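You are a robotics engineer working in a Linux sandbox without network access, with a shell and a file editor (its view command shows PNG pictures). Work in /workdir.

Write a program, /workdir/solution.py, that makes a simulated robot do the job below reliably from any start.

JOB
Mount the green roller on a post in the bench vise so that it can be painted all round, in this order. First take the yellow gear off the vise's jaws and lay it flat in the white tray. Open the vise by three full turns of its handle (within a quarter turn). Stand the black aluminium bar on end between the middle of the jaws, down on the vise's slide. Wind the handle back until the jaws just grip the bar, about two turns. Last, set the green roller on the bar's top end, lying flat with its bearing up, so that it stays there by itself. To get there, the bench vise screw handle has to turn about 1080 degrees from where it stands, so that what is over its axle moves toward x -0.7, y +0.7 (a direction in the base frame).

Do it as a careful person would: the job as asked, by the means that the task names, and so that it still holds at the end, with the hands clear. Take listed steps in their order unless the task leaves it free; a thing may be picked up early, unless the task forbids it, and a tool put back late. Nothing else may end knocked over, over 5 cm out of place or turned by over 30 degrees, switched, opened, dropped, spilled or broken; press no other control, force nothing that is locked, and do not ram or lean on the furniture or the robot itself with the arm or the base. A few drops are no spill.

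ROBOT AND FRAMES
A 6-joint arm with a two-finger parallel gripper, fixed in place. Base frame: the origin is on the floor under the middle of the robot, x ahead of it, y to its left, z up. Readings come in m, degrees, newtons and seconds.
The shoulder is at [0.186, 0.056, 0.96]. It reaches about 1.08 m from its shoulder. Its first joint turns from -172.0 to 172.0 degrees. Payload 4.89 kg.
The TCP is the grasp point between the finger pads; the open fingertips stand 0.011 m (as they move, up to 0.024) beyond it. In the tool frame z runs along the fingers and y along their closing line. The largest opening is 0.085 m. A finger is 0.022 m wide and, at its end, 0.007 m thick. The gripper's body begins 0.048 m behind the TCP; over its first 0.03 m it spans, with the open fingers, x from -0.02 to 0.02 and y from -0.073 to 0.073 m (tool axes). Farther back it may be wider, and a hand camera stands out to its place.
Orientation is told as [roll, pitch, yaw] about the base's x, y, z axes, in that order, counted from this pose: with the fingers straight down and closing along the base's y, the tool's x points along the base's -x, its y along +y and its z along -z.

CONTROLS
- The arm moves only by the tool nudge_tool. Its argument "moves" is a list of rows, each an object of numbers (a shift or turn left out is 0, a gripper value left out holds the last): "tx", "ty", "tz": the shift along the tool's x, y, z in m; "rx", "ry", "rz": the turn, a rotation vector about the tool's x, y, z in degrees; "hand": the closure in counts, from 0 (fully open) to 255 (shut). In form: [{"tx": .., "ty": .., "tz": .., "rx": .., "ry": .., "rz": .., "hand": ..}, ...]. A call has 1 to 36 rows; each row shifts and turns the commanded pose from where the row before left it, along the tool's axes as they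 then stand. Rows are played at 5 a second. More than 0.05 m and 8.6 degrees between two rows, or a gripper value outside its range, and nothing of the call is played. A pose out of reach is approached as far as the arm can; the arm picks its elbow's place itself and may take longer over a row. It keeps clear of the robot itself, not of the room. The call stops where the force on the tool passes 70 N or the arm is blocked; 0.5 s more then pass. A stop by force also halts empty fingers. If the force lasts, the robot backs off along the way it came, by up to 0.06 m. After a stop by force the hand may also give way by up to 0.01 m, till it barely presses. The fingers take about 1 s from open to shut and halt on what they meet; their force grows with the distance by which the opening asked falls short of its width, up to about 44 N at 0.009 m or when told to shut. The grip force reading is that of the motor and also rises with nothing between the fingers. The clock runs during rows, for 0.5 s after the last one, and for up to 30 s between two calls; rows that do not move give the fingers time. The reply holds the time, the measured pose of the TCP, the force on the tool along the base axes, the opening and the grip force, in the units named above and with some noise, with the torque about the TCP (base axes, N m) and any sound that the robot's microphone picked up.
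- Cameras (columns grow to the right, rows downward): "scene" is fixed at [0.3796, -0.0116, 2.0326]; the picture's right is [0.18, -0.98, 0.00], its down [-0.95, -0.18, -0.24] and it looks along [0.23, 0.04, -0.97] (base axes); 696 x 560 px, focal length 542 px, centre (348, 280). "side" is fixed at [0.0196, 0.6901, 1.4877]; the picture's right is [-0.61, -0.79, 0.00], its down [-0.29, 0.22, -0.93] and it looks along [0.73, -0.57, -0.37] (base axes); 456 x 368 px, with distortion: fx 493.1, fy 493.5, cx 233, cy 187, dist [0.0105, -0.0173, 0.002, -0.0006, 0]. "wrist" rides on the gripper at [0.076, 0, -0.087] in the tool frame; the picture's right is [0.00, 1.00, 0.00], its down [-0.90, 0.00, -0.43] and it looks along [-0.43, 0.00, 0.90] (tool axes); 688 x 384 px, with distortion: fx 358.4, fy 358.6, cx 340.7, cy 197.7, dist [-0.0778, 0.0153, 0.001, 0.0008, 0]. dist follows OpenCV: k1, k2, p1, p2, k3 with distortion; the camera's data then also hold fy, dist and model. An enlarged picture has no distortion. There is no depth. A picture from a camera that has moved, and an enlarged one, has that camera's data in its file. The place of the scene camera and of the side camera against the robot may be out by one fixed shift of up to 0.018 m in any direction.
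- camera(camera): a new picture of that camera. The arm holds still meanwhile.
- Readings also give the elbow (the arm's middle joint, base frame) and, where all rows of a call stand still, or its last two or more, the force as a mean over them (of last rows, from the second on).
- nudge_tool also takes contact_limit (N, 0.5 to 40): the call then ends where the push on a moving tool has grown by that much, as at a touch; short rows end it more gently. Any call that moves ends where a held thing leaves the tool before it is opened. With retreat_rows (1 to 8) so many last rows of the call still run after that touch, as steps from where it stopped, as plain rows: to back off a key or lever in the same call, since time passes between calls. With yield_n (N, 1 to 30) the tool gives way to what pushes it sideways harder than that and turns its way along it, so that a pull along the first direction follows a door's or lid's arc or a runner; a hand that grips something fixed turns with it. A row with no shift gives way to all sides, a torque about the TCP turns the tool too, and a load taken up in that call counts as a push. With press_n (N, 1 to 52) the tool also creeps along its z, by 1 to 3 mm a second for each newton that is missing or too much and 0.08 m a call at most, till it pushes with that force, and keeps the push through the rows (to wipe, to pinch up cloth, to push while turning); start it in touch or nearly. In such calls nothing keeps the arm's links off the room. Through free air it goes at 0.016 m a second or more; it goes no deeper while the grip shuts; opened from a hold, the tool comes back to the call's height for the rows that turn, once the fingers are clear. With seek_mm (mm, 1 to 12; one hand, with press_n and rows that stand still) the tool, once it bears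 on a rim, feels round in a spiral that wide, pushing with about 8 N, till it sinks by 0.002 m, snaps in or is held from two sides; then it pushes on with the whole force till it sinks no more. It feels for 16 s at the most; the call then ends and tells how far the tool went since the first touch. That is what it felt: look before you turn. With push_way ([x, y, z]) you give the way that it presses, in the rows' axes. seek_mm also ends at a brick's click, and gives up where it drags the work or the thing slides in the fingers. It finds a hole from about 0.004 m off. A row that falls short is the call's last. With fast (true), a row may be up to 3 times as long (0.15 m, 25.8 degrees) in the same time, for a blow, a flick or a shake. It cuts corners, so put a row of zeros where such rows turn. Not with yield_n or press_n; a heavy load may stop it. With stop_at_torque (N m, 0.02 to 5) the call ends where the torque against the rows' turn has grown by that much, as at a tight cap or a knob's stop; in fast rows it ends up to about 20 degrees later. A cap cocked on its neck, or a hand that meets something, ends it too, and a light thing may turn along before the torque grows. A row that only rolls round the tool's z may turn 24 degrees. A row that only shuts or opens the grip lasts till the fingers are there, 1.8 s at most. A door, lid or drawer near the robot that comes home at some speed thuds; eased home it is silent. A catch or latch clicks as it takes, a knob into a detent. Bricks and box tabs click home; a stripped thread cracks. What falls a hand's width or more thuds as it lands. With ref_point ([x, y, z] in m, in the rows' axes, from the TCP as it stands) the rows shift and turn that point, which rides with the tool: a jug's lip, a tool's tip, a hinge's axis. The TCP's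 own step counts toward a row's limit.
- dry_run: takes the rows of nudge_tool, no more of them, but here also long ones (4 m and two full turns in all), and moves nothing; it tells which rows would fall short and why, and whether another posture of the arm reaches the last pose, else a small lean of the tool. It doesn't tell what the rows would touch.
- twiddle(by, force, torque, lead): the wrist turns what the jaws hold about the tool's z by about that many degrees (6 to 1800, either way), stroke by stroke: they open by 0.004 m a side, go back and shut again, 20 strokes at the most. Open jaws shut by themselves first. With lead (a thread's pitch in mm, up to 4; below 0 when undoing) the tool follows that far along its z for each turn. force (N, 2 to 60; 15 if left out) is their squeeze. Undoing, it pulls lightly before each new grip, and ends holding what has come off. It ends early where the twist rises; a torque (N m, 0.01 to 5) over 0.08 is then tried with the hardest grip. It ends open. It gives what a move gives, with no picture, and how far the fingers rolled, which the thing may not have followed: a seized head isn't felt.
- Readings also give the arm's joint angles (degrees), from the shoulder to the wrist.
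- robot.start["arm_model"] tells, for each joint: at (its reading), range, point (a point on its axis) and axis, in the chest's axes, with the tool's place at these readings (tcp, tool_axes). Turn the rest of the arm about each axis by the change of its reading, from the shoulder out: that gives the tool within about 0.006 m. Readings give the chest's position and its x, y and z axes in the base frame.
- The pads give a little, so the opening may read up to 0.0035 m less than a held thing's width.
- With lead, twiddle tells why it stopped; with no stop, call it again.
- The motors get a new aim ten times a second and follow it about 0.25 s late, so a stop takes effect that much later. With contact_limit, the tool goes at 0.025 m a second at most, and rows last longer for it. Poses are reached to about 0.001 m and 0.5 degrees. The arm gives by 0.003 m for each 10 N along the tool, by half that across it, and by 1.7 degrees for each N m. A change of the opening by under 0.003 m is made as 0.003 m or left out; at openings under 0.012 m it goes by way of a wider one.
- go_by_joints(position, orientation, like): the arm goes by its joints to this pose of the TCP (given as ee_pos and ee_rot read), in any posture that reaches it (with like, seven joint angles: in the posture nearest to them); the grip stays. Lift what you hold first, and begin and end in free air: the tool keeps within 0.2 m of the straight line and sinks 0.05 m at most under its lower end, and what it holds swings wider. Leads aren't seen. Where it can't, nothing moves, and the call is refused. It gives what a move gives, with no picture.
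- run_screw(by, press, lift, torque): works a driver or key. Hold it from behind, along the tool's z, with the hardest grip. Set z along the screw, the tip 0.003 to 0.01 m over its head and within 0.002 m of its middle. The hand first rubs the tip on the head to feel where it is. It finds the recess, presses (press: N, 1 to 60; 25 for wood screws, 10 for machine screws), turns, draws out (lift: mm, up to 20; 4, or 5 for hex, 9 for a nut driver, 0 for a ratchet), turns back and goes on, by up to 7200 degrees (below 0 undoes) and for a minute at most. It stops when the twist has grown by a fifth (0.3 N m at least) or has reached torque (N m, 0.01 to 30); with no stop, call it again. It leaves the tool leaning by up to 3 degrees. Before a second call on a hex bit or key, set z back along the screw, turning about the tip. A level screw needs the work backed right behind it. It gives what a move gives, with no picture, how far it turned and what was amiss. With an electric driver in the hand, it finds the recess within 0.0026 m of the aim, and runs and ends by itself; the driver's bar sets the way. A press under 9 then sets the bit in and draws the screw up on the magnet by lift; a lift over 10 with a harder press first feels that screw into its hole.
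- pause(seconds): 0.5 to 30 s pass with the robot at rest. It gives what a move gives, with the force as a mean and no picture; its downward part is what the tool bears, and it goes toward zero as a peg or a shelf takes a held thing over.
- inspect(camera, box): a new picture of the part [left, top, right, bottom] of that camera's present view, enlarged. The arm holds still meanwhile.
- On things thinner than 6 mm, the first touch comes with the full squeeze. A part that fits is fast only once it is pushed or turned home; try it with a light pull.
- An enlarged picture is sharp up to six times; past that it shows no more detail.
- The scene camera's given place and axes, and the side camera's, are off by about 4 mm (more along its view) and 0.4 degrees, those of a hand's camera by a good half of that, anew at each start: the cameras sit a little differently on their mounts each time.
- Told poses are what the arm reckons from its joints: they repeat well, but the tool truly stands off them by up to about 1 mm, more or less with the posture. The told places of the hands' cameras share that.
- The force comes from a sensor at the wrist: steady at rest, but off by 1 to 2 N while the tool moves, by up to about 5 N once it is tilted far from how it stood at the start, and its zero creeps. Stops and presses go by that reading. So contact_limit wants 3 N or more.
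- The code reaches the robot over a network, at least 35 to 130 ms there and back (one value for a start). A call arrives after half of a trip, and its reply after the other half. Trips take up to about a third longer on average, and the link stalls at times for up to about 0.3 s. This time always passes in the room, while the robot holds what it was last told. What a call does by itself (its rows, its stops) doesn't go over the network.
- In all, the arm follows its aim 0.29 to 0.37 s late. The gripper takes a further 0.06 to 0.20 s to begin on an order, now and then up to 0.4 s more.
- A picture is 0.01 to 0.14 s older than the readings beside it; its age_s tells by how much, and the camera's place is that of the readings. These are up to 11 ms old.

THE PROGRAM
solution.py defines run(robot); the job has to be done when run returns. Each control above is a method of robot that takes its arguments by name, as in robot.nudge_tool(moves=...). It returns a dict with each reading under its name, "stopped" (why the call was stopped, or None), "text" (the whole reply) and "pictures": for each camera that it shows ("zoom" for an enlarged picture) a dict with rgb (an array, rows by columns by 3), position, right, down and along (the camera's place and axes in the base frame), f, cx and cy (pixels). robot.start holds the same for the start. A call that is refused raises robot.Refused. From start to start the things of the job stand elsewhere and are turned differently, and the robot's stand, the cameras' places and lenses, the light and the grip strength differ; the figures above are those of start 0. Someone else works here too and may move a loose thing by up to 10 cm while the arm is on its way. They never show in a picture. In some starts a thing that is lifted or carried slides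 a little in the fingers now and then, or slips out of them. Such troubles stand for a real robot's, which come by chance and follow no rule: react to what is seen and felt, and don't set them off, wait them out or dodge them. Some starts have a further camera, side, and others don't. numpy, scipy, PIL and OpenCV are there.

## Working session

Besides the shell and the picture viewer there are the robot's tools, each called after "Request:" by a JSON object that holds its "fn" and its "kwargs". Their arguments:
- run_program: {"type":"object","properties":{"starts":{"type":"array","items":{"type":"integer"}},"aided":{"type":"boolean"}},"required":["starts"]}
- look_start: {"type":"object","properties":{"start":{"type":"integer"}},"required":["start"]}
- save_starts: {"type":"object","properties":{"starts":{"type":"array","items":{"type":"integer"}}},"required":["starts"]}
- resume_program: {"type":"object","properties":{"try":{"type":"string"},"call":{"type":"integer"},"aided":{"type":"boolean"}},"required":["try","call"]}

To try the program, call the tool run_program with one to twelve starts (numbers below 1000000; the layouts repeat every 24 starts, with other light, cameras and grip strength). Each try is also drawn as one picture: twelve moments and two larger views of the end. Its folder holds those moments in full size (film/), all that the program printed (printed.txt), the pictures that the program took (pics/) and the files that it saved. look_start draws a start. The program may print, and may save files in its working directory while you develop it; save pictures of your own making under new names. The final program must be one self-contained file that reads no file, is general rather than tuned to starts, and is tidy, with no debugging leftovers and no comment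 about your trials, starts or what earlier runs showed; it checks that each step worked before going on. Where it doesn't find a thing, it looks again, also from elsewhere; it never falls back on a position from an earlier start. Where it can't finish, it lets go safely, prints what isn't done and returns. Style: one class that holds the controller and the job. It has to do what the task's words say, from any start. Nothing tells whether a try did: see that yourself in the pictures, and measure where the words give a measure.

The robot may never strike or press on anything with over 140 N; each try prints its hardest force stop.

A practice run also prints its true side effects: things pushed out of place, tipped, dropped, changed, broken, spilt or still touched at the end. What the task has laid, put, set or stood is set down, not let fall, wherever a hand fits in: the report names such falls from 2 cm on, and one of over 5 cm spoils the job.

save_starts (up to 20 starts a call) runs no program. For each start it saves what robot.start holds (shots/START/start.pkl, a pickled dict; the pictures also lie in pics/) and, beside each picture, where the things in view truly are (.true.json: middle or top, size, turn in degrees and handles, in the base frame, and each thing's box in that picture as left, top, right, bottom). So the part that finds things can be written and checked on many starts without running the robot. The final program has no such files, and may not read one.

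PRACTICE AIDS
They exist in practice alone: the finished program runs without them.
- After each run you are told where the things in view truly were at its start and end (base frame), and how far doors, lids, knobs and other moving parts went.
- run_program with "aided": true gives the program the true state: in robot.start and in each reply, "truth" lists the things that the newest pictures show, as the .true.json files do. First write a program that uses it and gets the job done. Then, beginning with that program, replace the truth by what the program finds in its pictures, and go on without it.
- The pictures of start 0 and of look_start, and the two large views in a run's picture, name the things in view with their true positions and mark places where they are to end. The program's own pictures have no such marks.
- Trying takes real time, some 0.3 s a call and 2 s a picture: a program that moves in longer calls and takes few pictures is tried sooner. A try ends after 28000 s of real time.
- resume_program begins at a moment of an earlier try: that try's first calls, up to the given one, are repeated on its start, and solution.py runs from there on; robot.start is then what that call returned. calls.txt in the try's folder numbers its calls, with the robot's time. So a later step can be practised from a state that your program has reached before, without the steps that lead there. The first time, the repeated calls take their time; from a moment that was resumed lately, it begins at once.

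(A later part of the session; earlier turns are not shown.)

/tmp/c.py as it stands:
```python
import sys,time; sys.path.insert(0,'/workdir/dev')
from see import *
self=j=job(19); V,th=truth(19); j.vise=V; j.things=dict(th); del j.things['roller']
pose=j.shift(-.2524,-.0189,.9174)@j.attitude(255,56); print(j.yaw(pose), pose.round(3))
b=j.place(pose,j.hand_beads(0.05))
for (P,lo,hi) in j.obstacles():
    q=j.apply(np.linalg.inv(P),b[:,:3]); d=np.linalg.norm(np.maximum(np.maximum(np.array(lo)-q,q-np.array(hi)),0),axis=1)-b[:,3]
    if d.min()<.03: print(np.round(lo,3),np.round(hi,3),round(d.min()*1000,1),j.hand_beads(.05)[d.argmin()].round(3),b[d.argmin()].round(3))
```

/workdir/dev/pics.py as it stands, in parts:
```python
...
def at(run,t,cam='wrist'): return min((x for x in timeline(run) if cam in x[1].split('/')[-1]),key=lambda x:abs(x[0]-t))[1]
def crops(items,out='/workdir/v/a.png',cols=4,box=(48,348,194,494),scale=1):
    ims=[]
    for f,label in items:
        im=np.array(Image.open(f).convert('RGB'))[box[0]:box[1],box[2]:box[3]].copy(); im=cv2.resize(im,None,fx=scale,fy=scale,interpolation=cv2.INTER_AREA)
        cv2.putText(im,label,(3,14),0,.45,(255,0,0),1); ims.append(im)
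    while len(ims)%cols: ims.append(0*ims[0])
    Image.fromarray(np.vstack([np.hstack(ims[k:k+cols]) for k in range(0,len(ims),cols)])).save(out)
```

```bash
cd /workdir && sed -i 's/attitude(255,56)/attitude(75,56)/' /tmp/c.py && python3 /tmp/c.py; cut -c1-200 runs/048_start19/log.txt | grep -v 'plan_transfer gear -> None' | sed -n '14,140p'
```

```text
75.00000000000001 [[ 0.145  0.966  0.215 -0.252]
 [ 0.54  -0.259  0.801 -0.019]
 [ 0.829  0.    -0.559  0.917]
 [ 0.     0.     0.     1.   ]]
[-1.1   -0.056  0.   ] [0.055 0.7   0.885] 13.3 [-0.008  0.028  0.017  0.004] [-0.222 -0.017  0.902  0.004]
[-0.218 -0.017  0.929] [0.02  0.017 0.965] 16.1 [0.004 0.034 0.005 0.004] [-0.217 -0.021  0.918  0.004]
[-0.06 -0.01 -0.01] [0.06 0.01 0.01] 27.5 [-0.004 -0.034  0.01   0.004] [-0.284 -0.004  0.908  0.004]
   #11 [31] search gear -> (P[   3.1    4.  1042. ] y0 t0.0, 0.9046)  (0.1s)
 #11 [31] find gear -> P[   3.1    4.  1042. ] y0 t0.0  (0.1s)
   #11 [31] plan_transfer gear -> (P[  -2.7   -1.8 1076.2] y45 t41.0, arr(26, 4, 4), P[-433.     1.9  923.2] y105 t41.0, True)  (0.6s)
     #13 [43] look_at [-0.488   0.0045  0.885 ] roller -> wrist tool P[-445.4  -20.9  987.2] y150 t34.6 (0.0s)
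     #13 [43] search roller -> (P[-486.9    2.8  885. ] y0 t0.0, 0.964)  (0.0s)
   #13 [43] find roller -> P[-486.9    2.8  885. ] y0 t0.0  (0.1s)
       #15 [45] look_at [-0.4869  0.0028  0.885 ] roller -> wrist tool P[-445.   -22.1  986.3] y150 t35.0 (0.0s)
       #15 [45] search roller -> (P[-486.8    2.6  885. ] y0 t0.0, 0.964)  (0.0s)
     #15 [45] find roller -> P[-486.8    2.6  885. ] y0 t0.0  (0.1s)
       #19 [58] refine roller P[-486.8    2.6  885. ] y0 t0.0 -> (P[-487.5    3.3  885. ] y0 t0.0, 0.961)  (0.0s)
     #19 [58] has_moved roller -> False  (0.0s)
   #21 [62] take roller fn -> (arr(14, 4, 4), P[-252.4  -18.9  907.4] y75 t56.0) grip [-13.4   0.   20.2] load P[-486.3    2.5  884.5] y-75 t0.2 gap 0.0483 42.0N (0.4s)
       #25 STOP stopped in row 13: the force on the tool changed by as much as was ask [-2.1  1.3 -2.3] 0.0483
     #25 [71] lower P[-252.4  -18.9  907.4] y75 t56.0 0.018 -> True dz -0.0 (0.0s)
   #27 [74] deliver -> False  (0.0s)
     #30 [77] look_at [-0.25   -0.0099  0.885 ] roller -> wrist tool P[-258.   -38.3  993.9] y75 t25.1 (0.0s)
     #30 [77] search roller -> (P[-249.6   -8.7  885. ] y0 t0.0, 0.964)  (0.0s)
   #30 [77] find roller -> P[-249.6   -8.7  885. ] y0 t0.0  (0.1s)
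     #32 [78] look_at [-0.2496 -0.0087  0.885 ] roller -> wrist tool P[-257.3  -36.3 1053.6] y75 t25.0 (0.0s)
     #32 [78] search roller -> (P[-249.4   -9.   885. ] y0 t0.0, 0.964)  (0.0s)
   #32 [78] find roller -> P[-249.4   -9.   885. ] y0 t0.0  (0.1s)
         #34 [81] look_at [-0.6894 -0.0019  0.885 ] tray 25 range(0, 360, 15) 0.34 None -> wrist tool P[-599.  -158.8 1112.2] y120 t57.7 (0.0s)
       #34 [81] look_at [-0.6894 -0.0019  0.885 ] tray -> wrist tool P[-599.  -158.8 1112.2] y120 t57.7 (0.0s)
       #34 [81] search tray -> (P[-690.    -2.5  885. ] y25 t0.0, 0.7698)  (0.9s)
     #34 [81] find tray -> P[-690.    -2.5  885. ] y25 t0.0  (1.0s)
       #36 [85] look_at [-0.3632 -0.0196  0.895 ] bar -> wrist tool P[-363.3  -49.2 1002.8] y90 t25.0 (0.0s)
       #36 [85] search bar -> (P[-363.   -20.6  895. ] y41 t0.0, 0.927)  (0.5s)
     #36 [85] find bar -> P[-363.   -20.6  895. ] y41 t0.0  (0.5s)
     #36 [85] plan_stroke P[-444.4   -1.9  885. ] y26 t0.0 -> None  (0.0s)
         #38 [86] look_at [-0.363  -0.0206  0.895 ] bar -> wrist tool P[-363.1  -51.  1003.5] y90 t25.0 (0.0s)
         #38 [86] search bar -> (P[-362.8  -20.6  895. ] y41 t0.0, 0.9241)  (0.5s)
       #38 [86] find bar -> P[-362.8  -20.6  895. ] y41 t0.0  (0.5s)
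         #38 [86] plan_stroke P[-444.4   -1.9  885. ] y26 t0.0 -> None  (0.0s)
         #38 [86] plan_stroke P[-444.4   -1.9  885. ] y26 t0.0 -> None  (0.0s)
         #38 [86] plan_stroke P[-444.4   -1.9  885. ] y26 t0.0 -> None  (0.0s)
         #38 [86] plan_stroke P[-444.4   -1.9  885. ] y26 t0.0 -> None  (0.0s)
         #38 [86] plan_stroke P[-444.4   -1.9  885. ] y26 t0.0 -> (P[-405.4  -72.9  908.4] y66 t60.0, arr(29, 4, 4), arr(24, 4, 4))  (0.1s)
       #38 [86] plan_bar_shift fn -> (P[-395.2  -60.8  912.2] y36 t24.8, arr(5, 4, 4), P[-392.3  -65.2  912.2] y61 t24.8)  (0.3s)
         #41 [91] refine bar P[-362.8  -20.6  895. ] y41 t0.0 -> (P[-368.7  -25.4  895. ] y41 t0.0, 0.3418)  (0.2s)
         #41 [91] search bar -> (P[-367.7  -24.5  895. ] y41 t0.0, 0.3299)  (0.5s)
       #41 [91] has_moved bar -> True  (0.7s)
         #44 [96] look_at [-0.3628 -0.0206  0.895 ] bar -> wrist tool P[-354.6  -49.6 1063.8] y105 t25.1 (0.0s)
         #44 [96] search bar -> (P[-362.3  -20.7  895. ] y41 t0.0, 0.8369)  (0.6s)
       #44 [96] find bar -> P[-362.3  -20.7  895. ] y41 t0.0  (0.6s)
         #44 [96] plan_stroke P[-444.4   -1.9  885. ] y26 t0.0 -> None  (0.0s)
         #44 [96] plan_stroke P[-444.4   -1.9  885. ] y26 t0.0 -> None  (0.0s)
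         #44 [96] plan_stroke P[-444.4   -1.9  885. ] y26 t0.0 -> None  (0.0s)
         #44 [96] plan_stroke P[-444.4   -1.9  885. ] y26 t0.0 -> None  (0.0s)
         #44 [96] plan_stroke P[-444.4   -1.9  885. ] y26 t0.0 -> (P[-405.4  -72.9  908.4] y66 t60.0, arr(29, 4, 4), arr(25, 4, 4))  (0.1s)
       #44 [96] plan_bar_shift fn -> (P[-394.8  -61.   912.2] y36 t24.8, arr(5, 4, 4), P[-392.4  -65.2  912.2] y61 t24.8)  (0.3s)
     #48 [105] take bar fn -> (arr(5, 4, 4), P[-392.4  -65.2  912.2] y61 t24.8) grip [44.2 -2.4 31.7] load P[-362.2  -20.9  895.5] y41 t0.1 gap 0.0201 42.7N (2.5s)
         #51 STOP stopped in row 9: the force on the tool changed by as much as was aske [-0.9 -0.4 -0.1] 0.0201
       #51 [109] lower P[-392.4  -65.2  912.2] y61 t24.8 0.018 -> True dz 0.6 (0.0s)
     #53 [112] deliver -> False  (0.0s)
         #57 [123] look_at [-0.69   -0.0025  0.885 ] tray 25 range(0, 360, 15) 0.34 None -> wrist tool P[-532.6  -93.8 1112.2] y150 t58.1 (0.0s)
       #57 [123] look_at [-0.69   -0.0025  0.885 ] tray -> wrist tool P[-532.6  -93.8 1112.2] y150 t58.1 (0.0s)
       #57 [123] search tray -> (P[-689.1   -1.7  885. ] y26 t0.0, 0.8568)  (0.9s)
     #57 [123] find tray -> P[-689.1   -1.7  885. ] y26 t0.0  (1.0s)
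       #59 [127] look_at [-0.38   -0.0152  0.8954] bar -> wrist tool P[-355.2  -29.5 1005.3] y150 t24.8 (0.0s)
       #59 [127] search bar -> (P[-377.6  -16.1  895. ] y68 t0.0, 0.9055)  (0.5s)
     #59 [127] find bar -> P[-377.6  -16.1  895. ] y68 t0.0  (0.5s)
     #59 [127] plan_stroke P[-444.4   -1.9  885. ] y26 t0.0 -> (P[-401.7  -74.6  908.4] y68 t60.0, arr(29, 4, 4), arr(26, 4, 4))  (0.1s)
         #61 [130] look_at [-0.3776 -0.0161  0.895 ] bar -> wrist tool P[-351.8  -30.6 1063.2] y150 t24.9 (0.0s)
         #61 [130] search bar -> (P[-377.5  -16.   895. ] y68 t0.0, 0.8465)  (0.5s)
       #61 [130] find bar -> P[-377.5  -16.   895. ] y68 t0.0  (0.5s)
       #61 [130] plan_stroke P[-444.4   -1.9  885. ] y26 t0.0 -> (P[-401.6  -74.5  908.4] y68 t60.0, arr(29, 4, 4), arr(24, 4, 4))  (0.1s)
         #65 [142] refine bar P[-377.5  -16.   895. ] y68 t0.0 -> (P[-378.5  -16.4  895. ] y68 t0.0, 0.5676)  (0.1s)
       #65 [142] has_moved bar -> False  (0.1s)
     #67 [146] take bar fn -> (arr(29, 4, 4), arr(24, 4, 4)) grip [20.   0.  61.4] load P[-376.7  -16.9  894.8] y67 t0.1 gap 0.0201 42.6N (0.8s)
     #72 [162] plan_release -> (arr(30, 4, 4), P[-460.   -73.2  908.4] y90 t60.0)  (0.0s)
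         #76 STOP stopped in row 12: the force on the tool changed by as much as was ask [-3.1  0.3 -3. ] 0.0201
       #76 [174] lower P[-460.   -73.2  908.4] y90 t60.0 0.018 -> True dz 0.2 (0.0s)
     #78 [177] deliver -> False  (0.0s)
       #81 [182] look_at [-0.5937 -0.0021  0.885 ] tray -> wrist tool P[-563.9 -114.9 1010.9] y105 t58.0 (0.0s)
       #81 [182] search tray -> (P[-599.2   -5.7  885. ] y37 t0.0, 0.9552)  (1.1s)
     #81 [182] find tray -> P[-599.2   -5.7  885. ] y37 t0.0  (1.2s)
       #83 [185] look_at [-0.4591 -0.0103  0.8954] bar -> wrist tool P[-445.8  -56.6  997.2] y105 t34.9 (0.0s)
       #83 [185] search bar -> (P[-459.3  -10.2  895. ] y90 t0.0, 0.8832)  (0.5s)
     #83 [185] find bar -> P[-459.3  -10.2  895. ] y90 t0.0  (0.6s)
     #83 [185] plan_stroke P[-444.4   -1.9  885. ] y26 t0.0 -> None  (0.0s)
         #85 [187] look_at [-0.4593 -0.0102  0.895 ] bar -> wrist tool P[-444.8  -67.3 1055.1] y105 t34.9 (0.0s)
         #85 [187] search bar -> (P[-458.9  -10.   895. ] y90 t0.0, 0.7835)  (0.6s)
       #85 [187] find bar -> P[-458.9  -10.   895. ] y90 t0.0  (0.6s)
         #85 [187] plan_stroke P[-444.4   -1.9  885. ] y26 t0.0 -> None  (0.0s)
         #85 [187] plan_stroke P[-444.4   -1.9  885. ] y26 t0.0 -> (P[-379.8  -63.2  908.4] y90 t60.0, arr(30, 4, 4), arr(24, 4, 4))  (0.1s)
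       #85 [187] plan_bar_shift fn -> (P[-458.8  -67.   912.6] y90 t45.0, arr(10, 4, 4), P[-379.9  -57.   912.6] y90 t45.0)  (0.2s)
         #88 [191] refine bar P[-458.9  -10.   895. ] y90 t0.0 -> (P[-459.4   -9.4  895. ] y90 t0.0, 0.7733)  (0.1s)
       #88 [191] has_moved bar -> False  (0.2s)
     #90 [195] take bar fn -> (arr(10, 4, 4), P[-379.9  -57.   912.6] y90 t45.0) grip [27.9  0.  52.7] load P[-459.3  -10.3  895.2] y90 t0.3 gap 0.0201 42.9N (1.0s)
         #93 STOP stopped in row 9: the force on the tool changed by as much as was aske [-1.7  0.7 -3. ] 0.0201
       #93 [201] lower P[-379.9  -57.   912.6] y90 t45.0 0.018 -> True dz 0.1 (0.0s)
     #95 [204] deliver -> False  (0.0s)
       #98 [207] look_at [-0.5992 -0.0057  0.885 ] tray -> wrist tool P[-569.  -118.8 1010.2] y105 t58.0 (0.0s)
       #98 [207] search tray -> (P[-599.5   -5.5  885. ] y37 t0.0, 0.9582)  (1.2s)
     #98 [207] find tray -> P[-599.5   -5.5  885. ] y37 t0.0  (1.2s)
       #100 [211] look_at [-0.3798  0.0003  0.8952] bar -> wrist tool P[-372.4  -28.  1004.8] y106 t25.3 (0.0s)
       #100 [211] search bar -> (P[-362.8  -27.7  895. ] y118 t0.0, 0.1149)  (0.5s)
       #101 [211] search bar -> (P[-386.5    1.2  895. ] y82 t0.0, 0)  (0.6s)
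         #103 [215] look_at [-0.02   0.1    0.885] bar 25 range(0, 360, 15) 0.34 None -> wrist tool P[ -27.9   71.1 1114.1] y75 t24.8 (0.0s)
       #103 [215] look_at [-0.02   0.1    0.885] bar -> wrist tool P[ -27.9   71.1 1114.1] y75 t24.8 (0.0s)
       #103 [215] search bar -> (P[-388.5   -0.5  895. ] y73 t0.0, 0)  (0.5s)
       #104 [215] search bar -> (P[-380.1    2.3  895. ] y90 t0.0, 0.7002)  (0.7s)
       #106 [219] look_at [-0.3801  0.0023  0.895 ] bar -> wrist tool P[-380.1  -55.3 1054.8] y90 t35.2 (0.0s)
       #106 [219] search bar -> (P[-379.5    6.1  895. ] y91 t0.0, 0.4258)  (0.6s)
     #106 [219] find bar -> P[-379.5    6.1  895. ] y91 t0.0  (3.0s)
     #106 [219] plan_stroke P[-444.4   -1.9  885. ] y26 t0.0 -> (P[-378.9  -57.1  908.4] y91 t60.0, arr(30, 4, 4), arr(26, 4, 4))  (0.1s)
         #108 [221] look_at [-0.3795  0.0061  0.895 ] bar -> wrist tool P[-379.8  -42.3  997.3] y90 t34.8 (0.0s)
         #108 [221] search bar -> (P[-379.9    8.   895. ] y90 t0.0, 0.4751)  (0.7s)
       #108 [221] find bar -> P[-379.9    8.   895. ] y90 t0.0  (0.7s)
       #108 [221] plan_stroke P[-444.4   -1.9  885. ] y26 t0.0 -> (P[-379.4  -55.2  908.4] y90 t60.0, arr(30, 4, 4), arr(26, 4, 4))  (0.1s)
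         #111 [225] refine bar P[-379.9    8.   895. ] y90 t0.0 -> (P[-380.1    9.9  895. ] y90 t0.0, 0.1051)  (0.1s)
       #111 [225] has_moved bar -> True  (0.2s)
         #114 [228] look_at [-0.3799  0.008   0.895 ] bar -> wrist tool P[-380.2  -50.4 1056.9] y90 t34.8 (0.0s)
         #114 [228] search bar -> (P[-379.7    3.7  895. ] y91 t0.0, 0.138)  (0.6s)
         #115 [228] search bar -> (P[-385.2    1.3  895. ] y83 t0.0, 0.551)  (0.7s)
         #117 [231] look_at [-0.3852  0.0013  0.895 ] bar -> wrist tool P[-385.5  -47.4  996.7] y90 t35.3 (0.0s)
         #117 [231] search bar -> (P[-379.9    7.2  895. ] y91 t0.0, 0.342)  (0.6s)
           #119 [234] look_at [-0.02   0.1    0.885] bar 25 range(0, 360, 15) 0.34 None -> wrist tool P[ -26.9   72.3 1111.7] y75 t24.9 (0.0s)
         #119 [234] look_at [-0.02   0.1    0.885] bar -> wrist tool P[ -26.9   72.3 1111.7] y75 t24.9 (0.0s)
         #119 [234] search bar -> (P[-428.    57.7  895. ] y-180 t0.0, 0)  (0.6s)
         #120 [234] search bar -> (P[-380.1    2.3  895. ] y90 t0.0, 0.7036)  (0.7s)
         #123 [245] look_at [-0.3801  0.0023  0.895 ] bar -> wrist tool P[-333.9  -10.2  996.3] y165 t35.2 (0.0s)
         #123 [245] search bar -> (P[-379.3   30.6  895. ] y91 t0.0, 0)  (0.5s)
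         #125 [247] look_at [-0.22   0.     0.885] bar -> wrist tool P[-190.7   -7.4 1054.4] y165 t24.9 (0.0s)
         #125 [247] search bar -> (P[-377.6  -19.9  895. ] y90 t0.0, 0.2032)  (0.6s)
         #126 [247] search bar -> (P[-380.1    2.3  895. ] y90 t0.0, 0.6764)  (0.7s)
         #128 [250] look_at [-0.3801  0.0023  0.895 ] bar -> wrist tool P[-324.3  -13.3 1056.6] y165 t34.8 (0.0s)
```

```bash
cd /workdir && python3 - <<'EOF'
import sys; sys.path.insert(0,'dev')
from pics import *
r='048_start19'
crops([(at(r,t),str(t)) for t in (185,211,219,221,228,245)],cols=2,box=(0,384,0,688))
EOF
cat src/e_see.py
```

```text
    # -------------------------------------------------------------------- seeing

    def look(self, camera="wrist"):
        """A new picture, with maps of how much each pixel looks like each thing; the robot itself is blanked."""
        view = dict(self.robot.camera(camera=camera)["pictures"][camera], camera=camera, pose=np.eye(4))
        view["pose"][:3] = np.transpose([view[key] for key in ("right", "down", "along", "position")])
        view["mount"] = np.linalg.inv(self.tool_in_base) @ view["pose"]
        red, green, blue = cv2.split(cv2.GaussianBlur(np.float32(view["rgb"]) / 255, (0, 0), 0.7))
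        total = red + green + blue + 0.1
        light = total / np.percentile(total, 85)
        yellow = np.clip(12 * (green - blue - np.abs(red - green)) / total - 0.6, 0, 1)
        size = int(0.006 * view["f"] / max(view["position"][2] - self.BENCH_Z, 0.12)) * 2 + 3
        thin_lines = cv2.morphologyEx(light, cv2.MORPH_TOPHAT, np.ones((size, size)))
        thin_lines += 0.5 * cv2.morphologyEx(np.minimum(light, 1.2), cv2.MORPH_GRADIENT, np.ones((3, 3)))
        view["maps"] = {"gear": 2 * yellow,
                        "roller": np.clip(20 * (green - np.maximum(red, blue)) / total - 0.6, 0, 2) * (1 - yellow),
                        "bar": -2.5 * np.log(light),
                        "shade": -2 * light,
                        "vise": np.where(yellow < 0.3, 2.5 * np.log(blue + 0.05), np.nan),
                        "tray": np.where(light > 0.4, 15 * thin_lines, np.nan)}
        beads = [self.place(self.tool, self.hand_beads(self.opening))]
        beads = np.vstack(beads + self.arm_beads(self.links(self.joints)) * (camera != "wrist"))
        depths = self.apply(np.linalg.inv(self.eye(view)), beads[:, :3])[:, 2]
        hidden = np.zeros(light.shape, np.uint8)
        for pixel, radius, depth in zip(self.project(view, beads[:, :3]), beads[:, 3], depths):
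            if depth > radius + 0.02:
                cv2.circle(hidden, tuple(map(int, pixel)), int(view["f"] * (radius + 0.001) / depth) + 1, 1, -1)
        for likeness in view["maps"].values():
            likeness[hidden > 0] = np.nan
        view["maps"]["pads"] = 4 * np.log(total - 0.07)
        return view

    def eye(self, view):
        return np.linalg.inv(self.vise) @ view["pose"] @ self.mounts[view["camera"]]

    def project(self, view, points):
        """The pixels at which points appear; far outside the picture for points behind the camera."""
        local = self.apply(np.linalg.inv(self.eye(view)), points)
        x, y = np.moveaxis(local[..., :2] / np.maximum(local[..., 2:], 1e-4), -1, 0).clip(-3, 3)
        k1, k2, p1, p2, k3 = view.get("dist", np.zeros(5))
        r = np.minimum(x * x + y * y, 2)
        gain = 1 + r * (k1 + r * (k2 + r * k3))
        x, y = x * gain + 2 * p1 * x * y + p2 * (r + 2 * x * x), y * gain + p1 * (r + 2 * y * y) + 2 * p2 * x * y
        return np.stack([view["cx"] + view["f"] * x, view["cy"] + view.get("fy", view["f"]) * y], -1) - 0.5

    def sample(self, view, name, points):
        """How much each point looks like the named thing; not a number where it is not seen."""
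        column, row = np.moveaxis(self.project(view, points), -1, 0)
        return map_coordinates(view["maps"][name], [row, column], order=1, cval=np.nan)

    def in_sight(self, eyes, points, name):
        """Whether nothing but the named thing stands between each point and the camera's pose."""
        rays = eyes[..., :3, 3] - points
        rays /= np.linalg.norm(rays, axis=1)[:, None]
        track = points[..., None, :] + np.geomspace(0.005, 0.2, 14)[:, None] * rays[:, None]
        return self.distance(np.pad(track, ((0, 0), (0, 0), (0, 1))), (name,)) > 0

    @staticmethod
    def edges(segments, spacing=0.002):
        """An outline: rows of (point, normal) along segments given as (end, end, normal)."""
        rows = []
        for a, b, normal in segments:
            count = int(np.linalg.norm(np.subtract(b, a)) / spacing) + 1
            points = a + np.outer(np.arange(0.5, count) / count, np.subtract(b, a))
            rows.append(np.c_[points, np.tile(normal / np.linalg.norm(normal), (count, 1))])
        return np.vstack(rows)

    def rectangle(self, middle, half, corner, spacing=0.002):
        """The outline of a level rectangle without its corners."""
        (x, y), (inner_x, inner_y) = half, np.subtract(half, corner)
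        outline = self.edges([((s * x, -inner_y, 0), (s * x, inner_y, 0), (s, 0, 0)) for s in (-1, 1)]
                             + [((-inner_x, s * y, 0), (inner_x, s * y, 0), (0, s, 0)) for s in (-1, 1)], spacing)
        return outline + (*middle, 0, 0, 0)

    def vise_outline(self):
        """The edges of the bright anvil and of the bench top."""
        anvil = self.rectangle((-0.1094, 0, 0.9826), (0.0263, 0.0253), 0.004, 0.0015)
        y, z = self.BENCH_EDGE, self.BENCH_Z
        bench = self.edges([((-0.55, y, z), (-0.13, y, z), (0, -1, 0)),
                            ((0.049, 0.06, z), (0.049, 0.28, z), (1, 0, 0))], 0.005)
        return np.vstack([anvil, bench])

    def plate_outline(self):
        """The edges of the fixed jaw plate's bright top."""
        return self.rectangle((-self.PLATE / 2, 0, self.JAW_Z - 0.0005), (self.PLATE / 2, 0.045), 0.0025)

    def pad_outline(self):
        """The edges of the grey sides of the open fingers, in the tool frame."""
        side, heel, inner, outer = 0.0106, -0.0256, 0.0440, 0.0494
        return self.edges([segment for s in (-1, 1) for segment in (
            ((side, s * inner, heel), (side, s * inner, 0.008), (0, -s, 0)),
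            ((side, s * outer, heel), (side, s * outer, -0.002), (0, s, 0)),
            ((side - 0.0042, s * inner, heel), (side - 0.0042, s * (outer - 0.001), heel), (-1, 0, 0)))], 0.001)

    def bearing_outline(self):
        """The edges between the dark and the bright rings of the roller's bearing, with normals toward the bright."""
        ring = self.turn(2, np.arange(0, 360, 12))[:, :3, 0]
        return np.vstack([np.c_[radius * ring + (0, 0, self.BEARING_TOP), side * ring]
                          for radius, side in zip(self.BEARING_RINGS, (-1, 1, -1, 1))])

    def creases(self, view, pose):
        """The near edges between the roller's dim sides and its bright tops, which hold when those glare."""
        side = self.yaw((np.linalg.inv(pose) @ self.eye(view)), 3)
        arc, hub = self.turn(2, side + np.linspace(-63, 63, 15))[:, :3, 0], self.BEARING_RINGS[0]
        return np.vstack([np.c_[radius * arc, 0 * arc] + (0, 0, z, 0, 0, up) for radius, z, up in (
            (self.ROLLER_RADIUS, self.ROLLER_HEIGHT, 1), (hub, self.ROLLER_HEIGHT, -1), (hub, self.BEARING_TOP, 1))])

    def outline(self, name, view, pose):
        """The silhouette of a thing in its own frame; of the tray, the rim, with normals that point inward."""
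        if name == "tray":
            return self.rectangle((0, 0, self.TRAY_HEIGHT), self.TRAY_HALF - 0.0014, 0.012) * (1, 1, 1, -1, -1, 1)
        if name == "bar":
            corners = np.array(list(itertools.product((-0.5, 0.5), repeat=3)))
            corners *= self.BAR_LENGTH, self.BAR_WIDTH, self.BAR_WIDTH
        else:
            radius, *heights = self.disc(name)
            radius -= self.TOOTH_DEPTH / 2 * (name == "gear")
            corners = self.apply(self.turn(2, np.arange(0, 360, 10)), [(radius, 0, z) for z in heights]).reshape(-1, 3)
        pixels = np.float32(self.project(view, self.apply(pose, corners)))
        hull = corners[cv2.convexHull(pixels, returnPoints=False)[:, 0]]
        eye = (np.linalg.inv(pose) @ self.eye(view))[:3, 3]
        ends = np.roll(hull, -1, 0)
        normals = np.cross(ends - hull, eye - hull)
        normals *= np.sign(((hull - corners.mean(0)) * normals).sum(1))[:, None]
        outline = self.edges(zip(hull, ends, normals))
        if name == "roller" and eye[2] > self.BEARING_TOP:
            outline = np.vstack([outline, self.bearing_outline()[:30]])
        if name == "roller" and self.held:
            outline = np.vstack([outline, self.creases(view, pose)[:15]])
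        return outline[self.in_sight(self.eye(view), self.apply(pose, outline[:, :3]) + (0, 0, 0.002), name)]

    def bar_marks(self, view, pose):
        """The lying bar's groove, and its ends against the bench: they stay crisp where its sides fade into shadow."""
        groove = self.rectangle((0, 0, self.BAR_WIDTH / 2), (self.BAR_LENGTH / 2, 0.0032), 0.003, 0.004)
        groove = groove[self.in_sight(self.eye(view), self.apply(pose, groove[:, :3]) + (0, 0, 0.002), "bar")]
        silhouette, eye = self.outline("bar", view, pose), self.eye(view)[:3, 3]
        rays = self.apply(pose, silhouette[:, :3]) - eye
        over_bench = eye[1] + rays[:, 1] * (self.BENCH_Z - eye[2]) / rays[:, 2] > self.BENCH_EDGE + 0.003
        return groove, np.tile(silhouette[over_bench & (np.abs(silhouette[:, 3]) > 0.5)], (4, 1))

    def contrast(self, view, name, outline, poses, width):
        """For each pose and outline point, how much more the inside looks like the thing than the outside."""
        depth = np.linalg.norm(self.apply(poses.reshape(-1, 4, 4)[0], outline[:1, :3]) - self.eye(view)[:3, 3])
        step = max(width, depth / view["f"]) * outline[:, 3:]
        inner, outer = (self.sample(view, name, self.apply(poses, outline[:, :3] + side * step))
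                        for side in ((0, 2) if name == "tray" else (-1, 1)))
        return np.tanh(inner - outer)

    def agreement(self, views, name, outlines, pose, width):
        """How well the outlines, one for each view, fit at the pose: up to 1, and less if much is hidden."""
        found = np.concatenate([self.contrast(view, name, edges, pose, width) for view, edges in zip(views, outlines)])
        return float(np.nansum(found) / max(np.isfinite(found).sum(), 0.6 * len(found), 1))

    def fit(self, views, name, pose, steps, outline=None, count=2):
        """Climb from the pose to where the outline fits best; gives that pose and how well it fits, up to 1.

        The steps, `count` to each side and then ever finer, lead along x, y, z and about x, y, z of the thing.
        """
        grid = self.grid(*(step * np.arange(-count, count + 1) if step else [0] for step in steps)).T
        width = first_width = 1.5 * max(steps[:3])
        while width > 0.0002:
            outlines = [self.outline(name, view, pose) if outline is None else outline for view in views]
            poses = pose @ self.motion(grid[:, :3], grid[:, 3:])
            scores = sum(np.nansum(self.contrast(view, name, edges, poses, width), -1)
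                         for view, edges in zip(views, outlines))
            pose = poses[np.argmax(scores - 1e-3 * np.abs(grid).sum(1))]
            grid, width = 0.6 * grid, 0.6 * width
        return pose, self.agreement(views, name, outlines, pose, first_width)

    def nearest_edges(self, view, name, outline, pose, reach):
        """For outline points with an edge within `reach` pixels: the points, the edges' pixels and weighted normals."""
        pixels, beside = (self.project(view, self.apply(pose, outline[:, :3] + step * outline[:, 3:]))
                          for step in (0, 1e-4))
        normals = (beside - pixels) / np.linalg.norm(beside - pixels, axis=1)[:, None].clip(1e-9)
        offsets = np.arange(-reach - 1, reach + 1.1, 0.5)
        column, row = np.moveaxis(pixels[:, None] + offsets[:, None] * normals[:, None], -1, 0)
        profiles = map_coordinates(view["maps"][name], [row, column], order=1, cval=np.nan)
        falls, offsets = np.nan_to_num(profiles[:, :-4] - profiles[:, 4:]), offsets[2:-2]
        peaks = (falls * np.exp(-0.5 * (offsets / reach) ** 2)).argmax(1)
        tops = falls[np.arange(len(falls)), peaks]
        around = np.abs(offsets - offsets[peaks, None]) <= 1.5
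        weights = (falls - 0.5 * tops[:, None]).clip(1e-9) * around
        found = (tops > (0.1 if name == "shade" else 0.6)) & (falls != 0).all(1, where=around)
        edges = pixels + normals * (weights @ offsets / weights.sum(1))[:, None]
        return outline[found, :3], edges[found], (normals * np.tanh(2 * tops)[:, None])[found]

    def snap(self, views, name, pose, spread, pivot=(0, 0, 0), reaches=(8, 5, 3, 3)):
        """Move a thing's outline onto the edges in the pictures, with as little change of its pose as will do.

        The spread tells how far it may well have gone along and about its x, y and z, turning about the pivot.
        """
        def moved(shares):
            move, spin = np.split(shares * spread, 2, -1)
            return pose @ self.motion(move + pivot, spin) @ self.shift(*np.negative(pivot))

        shares = np.zeros(6)
        for reach in np.repeat(reaches, 3):
            poses = moved(shares + 0.01 * np.eye(7, 6, -1))
            misfits = []
            for view in views:
                silhouette = self.outline(name, view, poses[0])
                marks = {"shade": silhouette} if name == "bar" else {
                    name: silhouette, "shade": np.vstack([self.bearing_outline(), self.creases(view, poses[0])])}
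                for likeness, outline in marks.items():
                    points, edges, normals = self.nearest_edges(view, likeness, outline, poses[0], reach)
                    misfits.append(((self.project(view, self.apply(poses, points)) - edges) * normals).sum(-1))
            misfit, *tried = np.hstack(misfits)
            slopes = (tried - misfit) / 0.01
            weighted = slopes / (0.5 + (misfit / (0.3 * reach)) ** 2)
            shares -= np.linalg.solve(weighted @ slopes.T + 3 * np.eye(6), weighted @ misfit + 3 * shares)
        return moved(shares)

    def spot_vise(self, view):
        """The pose of the vise, from the yellow gear on its jaws and the edges round it, and how well it fits."""
        _, _, sizes, middles = cv2.connectedComponentsWithStats(np.uint8(view["maps"]["gear"] > 1))
        eye, outline = self.eye(view), self.vise_outline()
        dx, dy, spin = np.array(list(itertools.product(*[np.arange(-0.015, 0.016, 0.005)] * 2, range(0, 360, 3)))).T
        fits = [(np.eye(4), 0.0)]
        for blob in 1 + np.argsort(-sizes[1:, cv2.CC_STAT_AREA])[:3]:
            ray = eye[:3, :3] @ np.append((middles[blob] - (view["cx"], view["cy"])) / view["f"], 1)
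            x, y, _ = eye[:3, 3] + ray * (self.JAW_Z + self.GEAR_DISC - eye[2, 3]) / ray[2]
            poses = self.shift(x + dx, y + dy) @ self.turn(2, spin)
            best = poses[np.nansum(self.contrast(view, "vise", outline, poses, 0.006), -1).argmax()]
            fits.append(self.fit([view], "vise", best, (0.003, 0.003, 0, 0, 0, 1.0), outline))
        return max(fits, key=lambda fit: fit[1])

    def locate_camera(self, views):
        """Shift the hand's camera so that the open fingers show where they are; whether they were made out."""
        eye = self.tool_in_base @ views[0]["mount"]
        views = [dict(view, pose=eye) for view in views]
        seen, quality = self.fit(views, "pads", self.tool, (0.001, 0.001, 0.0015, 0, 0, 0), self.pad_outline(), 6)
        if quality > self.GOOD_FIT["pads"]:
            self.mounts["wrist"] = np.linalg.inv(eye) @ self.tool_in_base @ np.linalg.inv(self.vise @ seen) @ eye
        return quality > self.GOOD_FIT["pads"]

    def calibrate(self, views):
        """Settle the vise's pose and the hand camera's seat from differently turned views; how well they fit."""
        play = 0.0002 if self.locate_camera(views) else 0.002
        spread = np.array([0.02, 0.02, 2.0, play, play, 2 * play, 0.3, 0.3, 0.3])
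        outline, first, mount = np.vstack([self.vise_outline(), self.plate_outline()]), self.vise, self.mounts["wrist"]
        marks, pivot = outline[::8, :3], self.shift(*np.linalg.inv(views[0]["mount"])[:3, 3])

        def adopt(shares):
            x = shares * spread
            self.vise = first @ self.shift(x[0], x[1]) @ self.turn(2, x[2])
            self.mounts["wrist"] = mount @ pivot @ self.motion(x[3:6], x[6:]) @ np.linalg.inv(pivot)

        def misfit(shares):
            adopt(shares)
            apart = [(self.project(view, marks) - pixels)[shown].ravel() for view, (pixels, shown) in zip(views, seen)]
            return np.concatenate([*apart, 2 * shares])

        for step in (0.003, 0.001, 0.0005):
            fits = [self.fit([view], "vise", np.eye(4), (step, step, step / 2, 0, 0, 200 * step),
                             outline[self.in_sight(self.eye(view), outline[:, :3], "gear")]) for view in views]
            seen = [(self.project(view, self.apply(pose, marks)), np.isfinite(self.sample(view, "vise", marks)))
                    for view, (pose, _) in zip(views, fits)]
            adopt(least_squares(misfit, np.zeros(9)).x)
        return min(quality for _, quality in fits)

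    def measure_gap(self, view):
        """The gap between the jaws, from the bright tops of their plates as seen from above."""
        places = np.arange(-0.004, 0.05, 0.0001)
        scores = np.nansum(self.contrast(view, "vise", self.plate_outline(), self.shift(places), 0.001), 1)
        fixed, moving = (places[part][scores[part].argmax()] for part in (places < 0.004, places > 0.012))
        return moving - fixed - self.PLATE

    def measure_post(self, view):
        """The pose of the bar as it stands on the slide, and how well its sides and its top end fit."""
        pose = self.fit([view], "bar", self.standing_bar(90), (0, 0.001, 0, 0, 0, 0))[0]
        top, half, away = -self.BAR_LENGTH / 2, self.BAR_WIDTH / 2, -np.sign(self.eye(view)[1, 3])
        top_edges = self.edges([((top, -half, z), (top, half, z), (0, 0, away)) for z in (-half, half)], 0.001)
        return self.fit([view], "bar", pose, (0, 0, 0.0005, 0, 0, 0), top_edges, 24)

    def measure_load(self, view):
        """The pose of the bar or the roller in the hand, where it can slide along the pads and turn between them."""
        name, grip = self.held
        noted, pads = self.tool @ grip, self.apply(np.linalg.inv(grip), [(0, 0, 0.015)])[0]
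        spread = np.array([0.003, 0.001, 0.003, 0, 6, 1])
        if name == "bar":
            return self.snap([view], name, noted, spread, pads, (12, 8, 5, 3, 3))

        def match(pose):
            marks = (("shade", self.bearing_outline()), ("shade", self.creases(view, pose)),
                     (name, self.outline(name, view, pose)))
            fits = [np.nanmean(self.contrast(view, likeness, outline, pose, 0.0005)) for likeness, outline in marks]
            return sum(fits) - np.linalg.norm(self.difference(noted, pose)[1]) / 500

        rough = [self.fit([view], name, noted @ self.turn(1, lean), (0.002, 0, 0.002, 0, 0, 0), count=7)[0]
                 for lean in range(-32, 33, 8)]
        return max((self.snap([view], name, pose, spread, pads, (3, 2)) for pose in (noted, *rough)), key=match)

    def resting_places(self, name):
        """Points at which a thing may lie: on the bench, and a disc also in the tray, on the vise or on the post."""
        tops = [(self.BENCH_Z + self.BAR_WIDTH / 2 * (name == "bar"), (-0.95, 0.049), (-0.05, 0.23))]
        if name in ("gear", "roller"):
            tops += [(self.SLIDE_Z, (self.jaw_gap - 0.2175, -0.15), (-0.017, 0.017)),
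                     (0.983, (-0.136, -0.10), (-0.025, 0.025)),
                     (self.JAW_Z, (-0.025, self.jaw_gap + 0.025), (-0.045, 0.045))]
            if self.post is not None:
                x, y, z = self.post
                tops.append((z, (x - 0.008, x + 0.009), (y - 0.008, y + 0.009)))
        points = np.vstack([self.grid(np.arange(*xs, 0.004), np.arange(*ys, 0.004), [z]).T for z, xs, ys in tops])
        if name != "tray" and "tray" in self.things:
            points[self.in_tray(points), 2] += self.TRAY_FLOOR
        return points

    def in_tray(self, points):
        local = self.apply(np.linalg.inv(self.things["tray"]), points)
        return (np.abs(local) < (*self.TRAY_HALF, self.TRAY_HEIGHT)).all(-1)

    def search(self, name, view):
        """The pose of a thing that lies anywhere in the picture, and how well it fits."""
        points = self.resting_places(name)
        if name == "tray":
            outline, width, spins = self.outline(name, view, None)[::6], 0.004, np.arange(0, 180, 5)
            body = np.array([(0, 0, 0.03, 0.045)])
            points = points[np.isfinite(self.sample(view, name, points))]
        elif name == "bar":
            outline, width, spins = self.rectangle((0, 0, 0), (0.062, 0.013), 0.005, 0.008), 0.010, np.arange(0, 180, 8)
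            body = self.beads([((-0.05, 0, 0), (0.05, 0, 0), 0.009)])
            points = points[self.sample(view, name, points) > 0.8]
        else:
            ring = self.turn(2, np.arange(0, 360, 20))[:, :3, 0]
            outline, width, spins = np.c_[0.026 * ring + (0, 0, 0.006), ring], 0.009, [0]
            body = np.array([(0, 0, 0.023, 0.02)])
            points = points[self.sample(view, name, points[:, None] + 0.016 * ring[::3] + (0, 0, 0.008)).mean(1) > 1]
        skip = ("bench", name) if name == "bar" else ("bench", *self.things)

        def freedom(poses):
            return np.interp(self.distance(self.place(poses, body), skip), (-0.005, 0.0, 0.012), (0, 0.6, 1))

        points = points[self.distance(self.place(self.shift(*points.T), body[len(body) // 2][None]), skip) > -0.003]
        top = self.TRAY_HEIGHT if name == "tray" else 0.02
        points = points[self.in_sight(self.eye(view), points + (0, 0, top), name)]
        if len(points) == 0:
            return None, 0.0
        poses = (self.shift(*points.T)[:, None] @ self.turn(2, spins)).reshape(-1, 4, 4)
        scores = np.nansum(self.contrast(view, name, outline, poses, width), 1)
        best = np.argsort(-scores)[:3000]
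        poses = poses[best[np.argsort(-scores[best] * freedom(poses[best]))]]
        fits = []
        while len(poses) and len(fits) < 3:
            fits.append(self.refine(name, [view], poses[0]))
            poses = poses[np.linalg.norm(poses[:, :3, 3] - poses[0, :3, 3], axis=1) > 0.02]
        pose, quality = max(fits, key=lambda fit: fit[1] * freedom(fit[0]))
        supported = np.linalg.norm(points - pose[:3, 3], axis=1).min() < 0.006
        return pose, quality * (supported and freedom(pose) > 0)

    def refine(self, name, views, pose):
        steps = np.array([0.002, 0.002, 0, 0, 0, 2.0 * (name in ("bar", "tray"))])
        pose, quality = self.fit(views, name, pose, steps)
        if name == "bar":
            along, across = ((0.0006, 0, 0, 0, 0, 0), 50), ((0, 0.0006, 0, 0, 0, 0.6), 22)
            for fine, count in (along, across, along):
                marks = self.bar_marks(views[0], pose)
                pose = self.fit(views, name, pose, fine, np.vstack(marks), count)[0]
            quality = min(self.agreement(views, name, [outline], pose, 0.001) for outline in marks)
            pose = self.snap(views, name, pose, steps / 2, reaches=(2, 2))
        return pose, quality
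```

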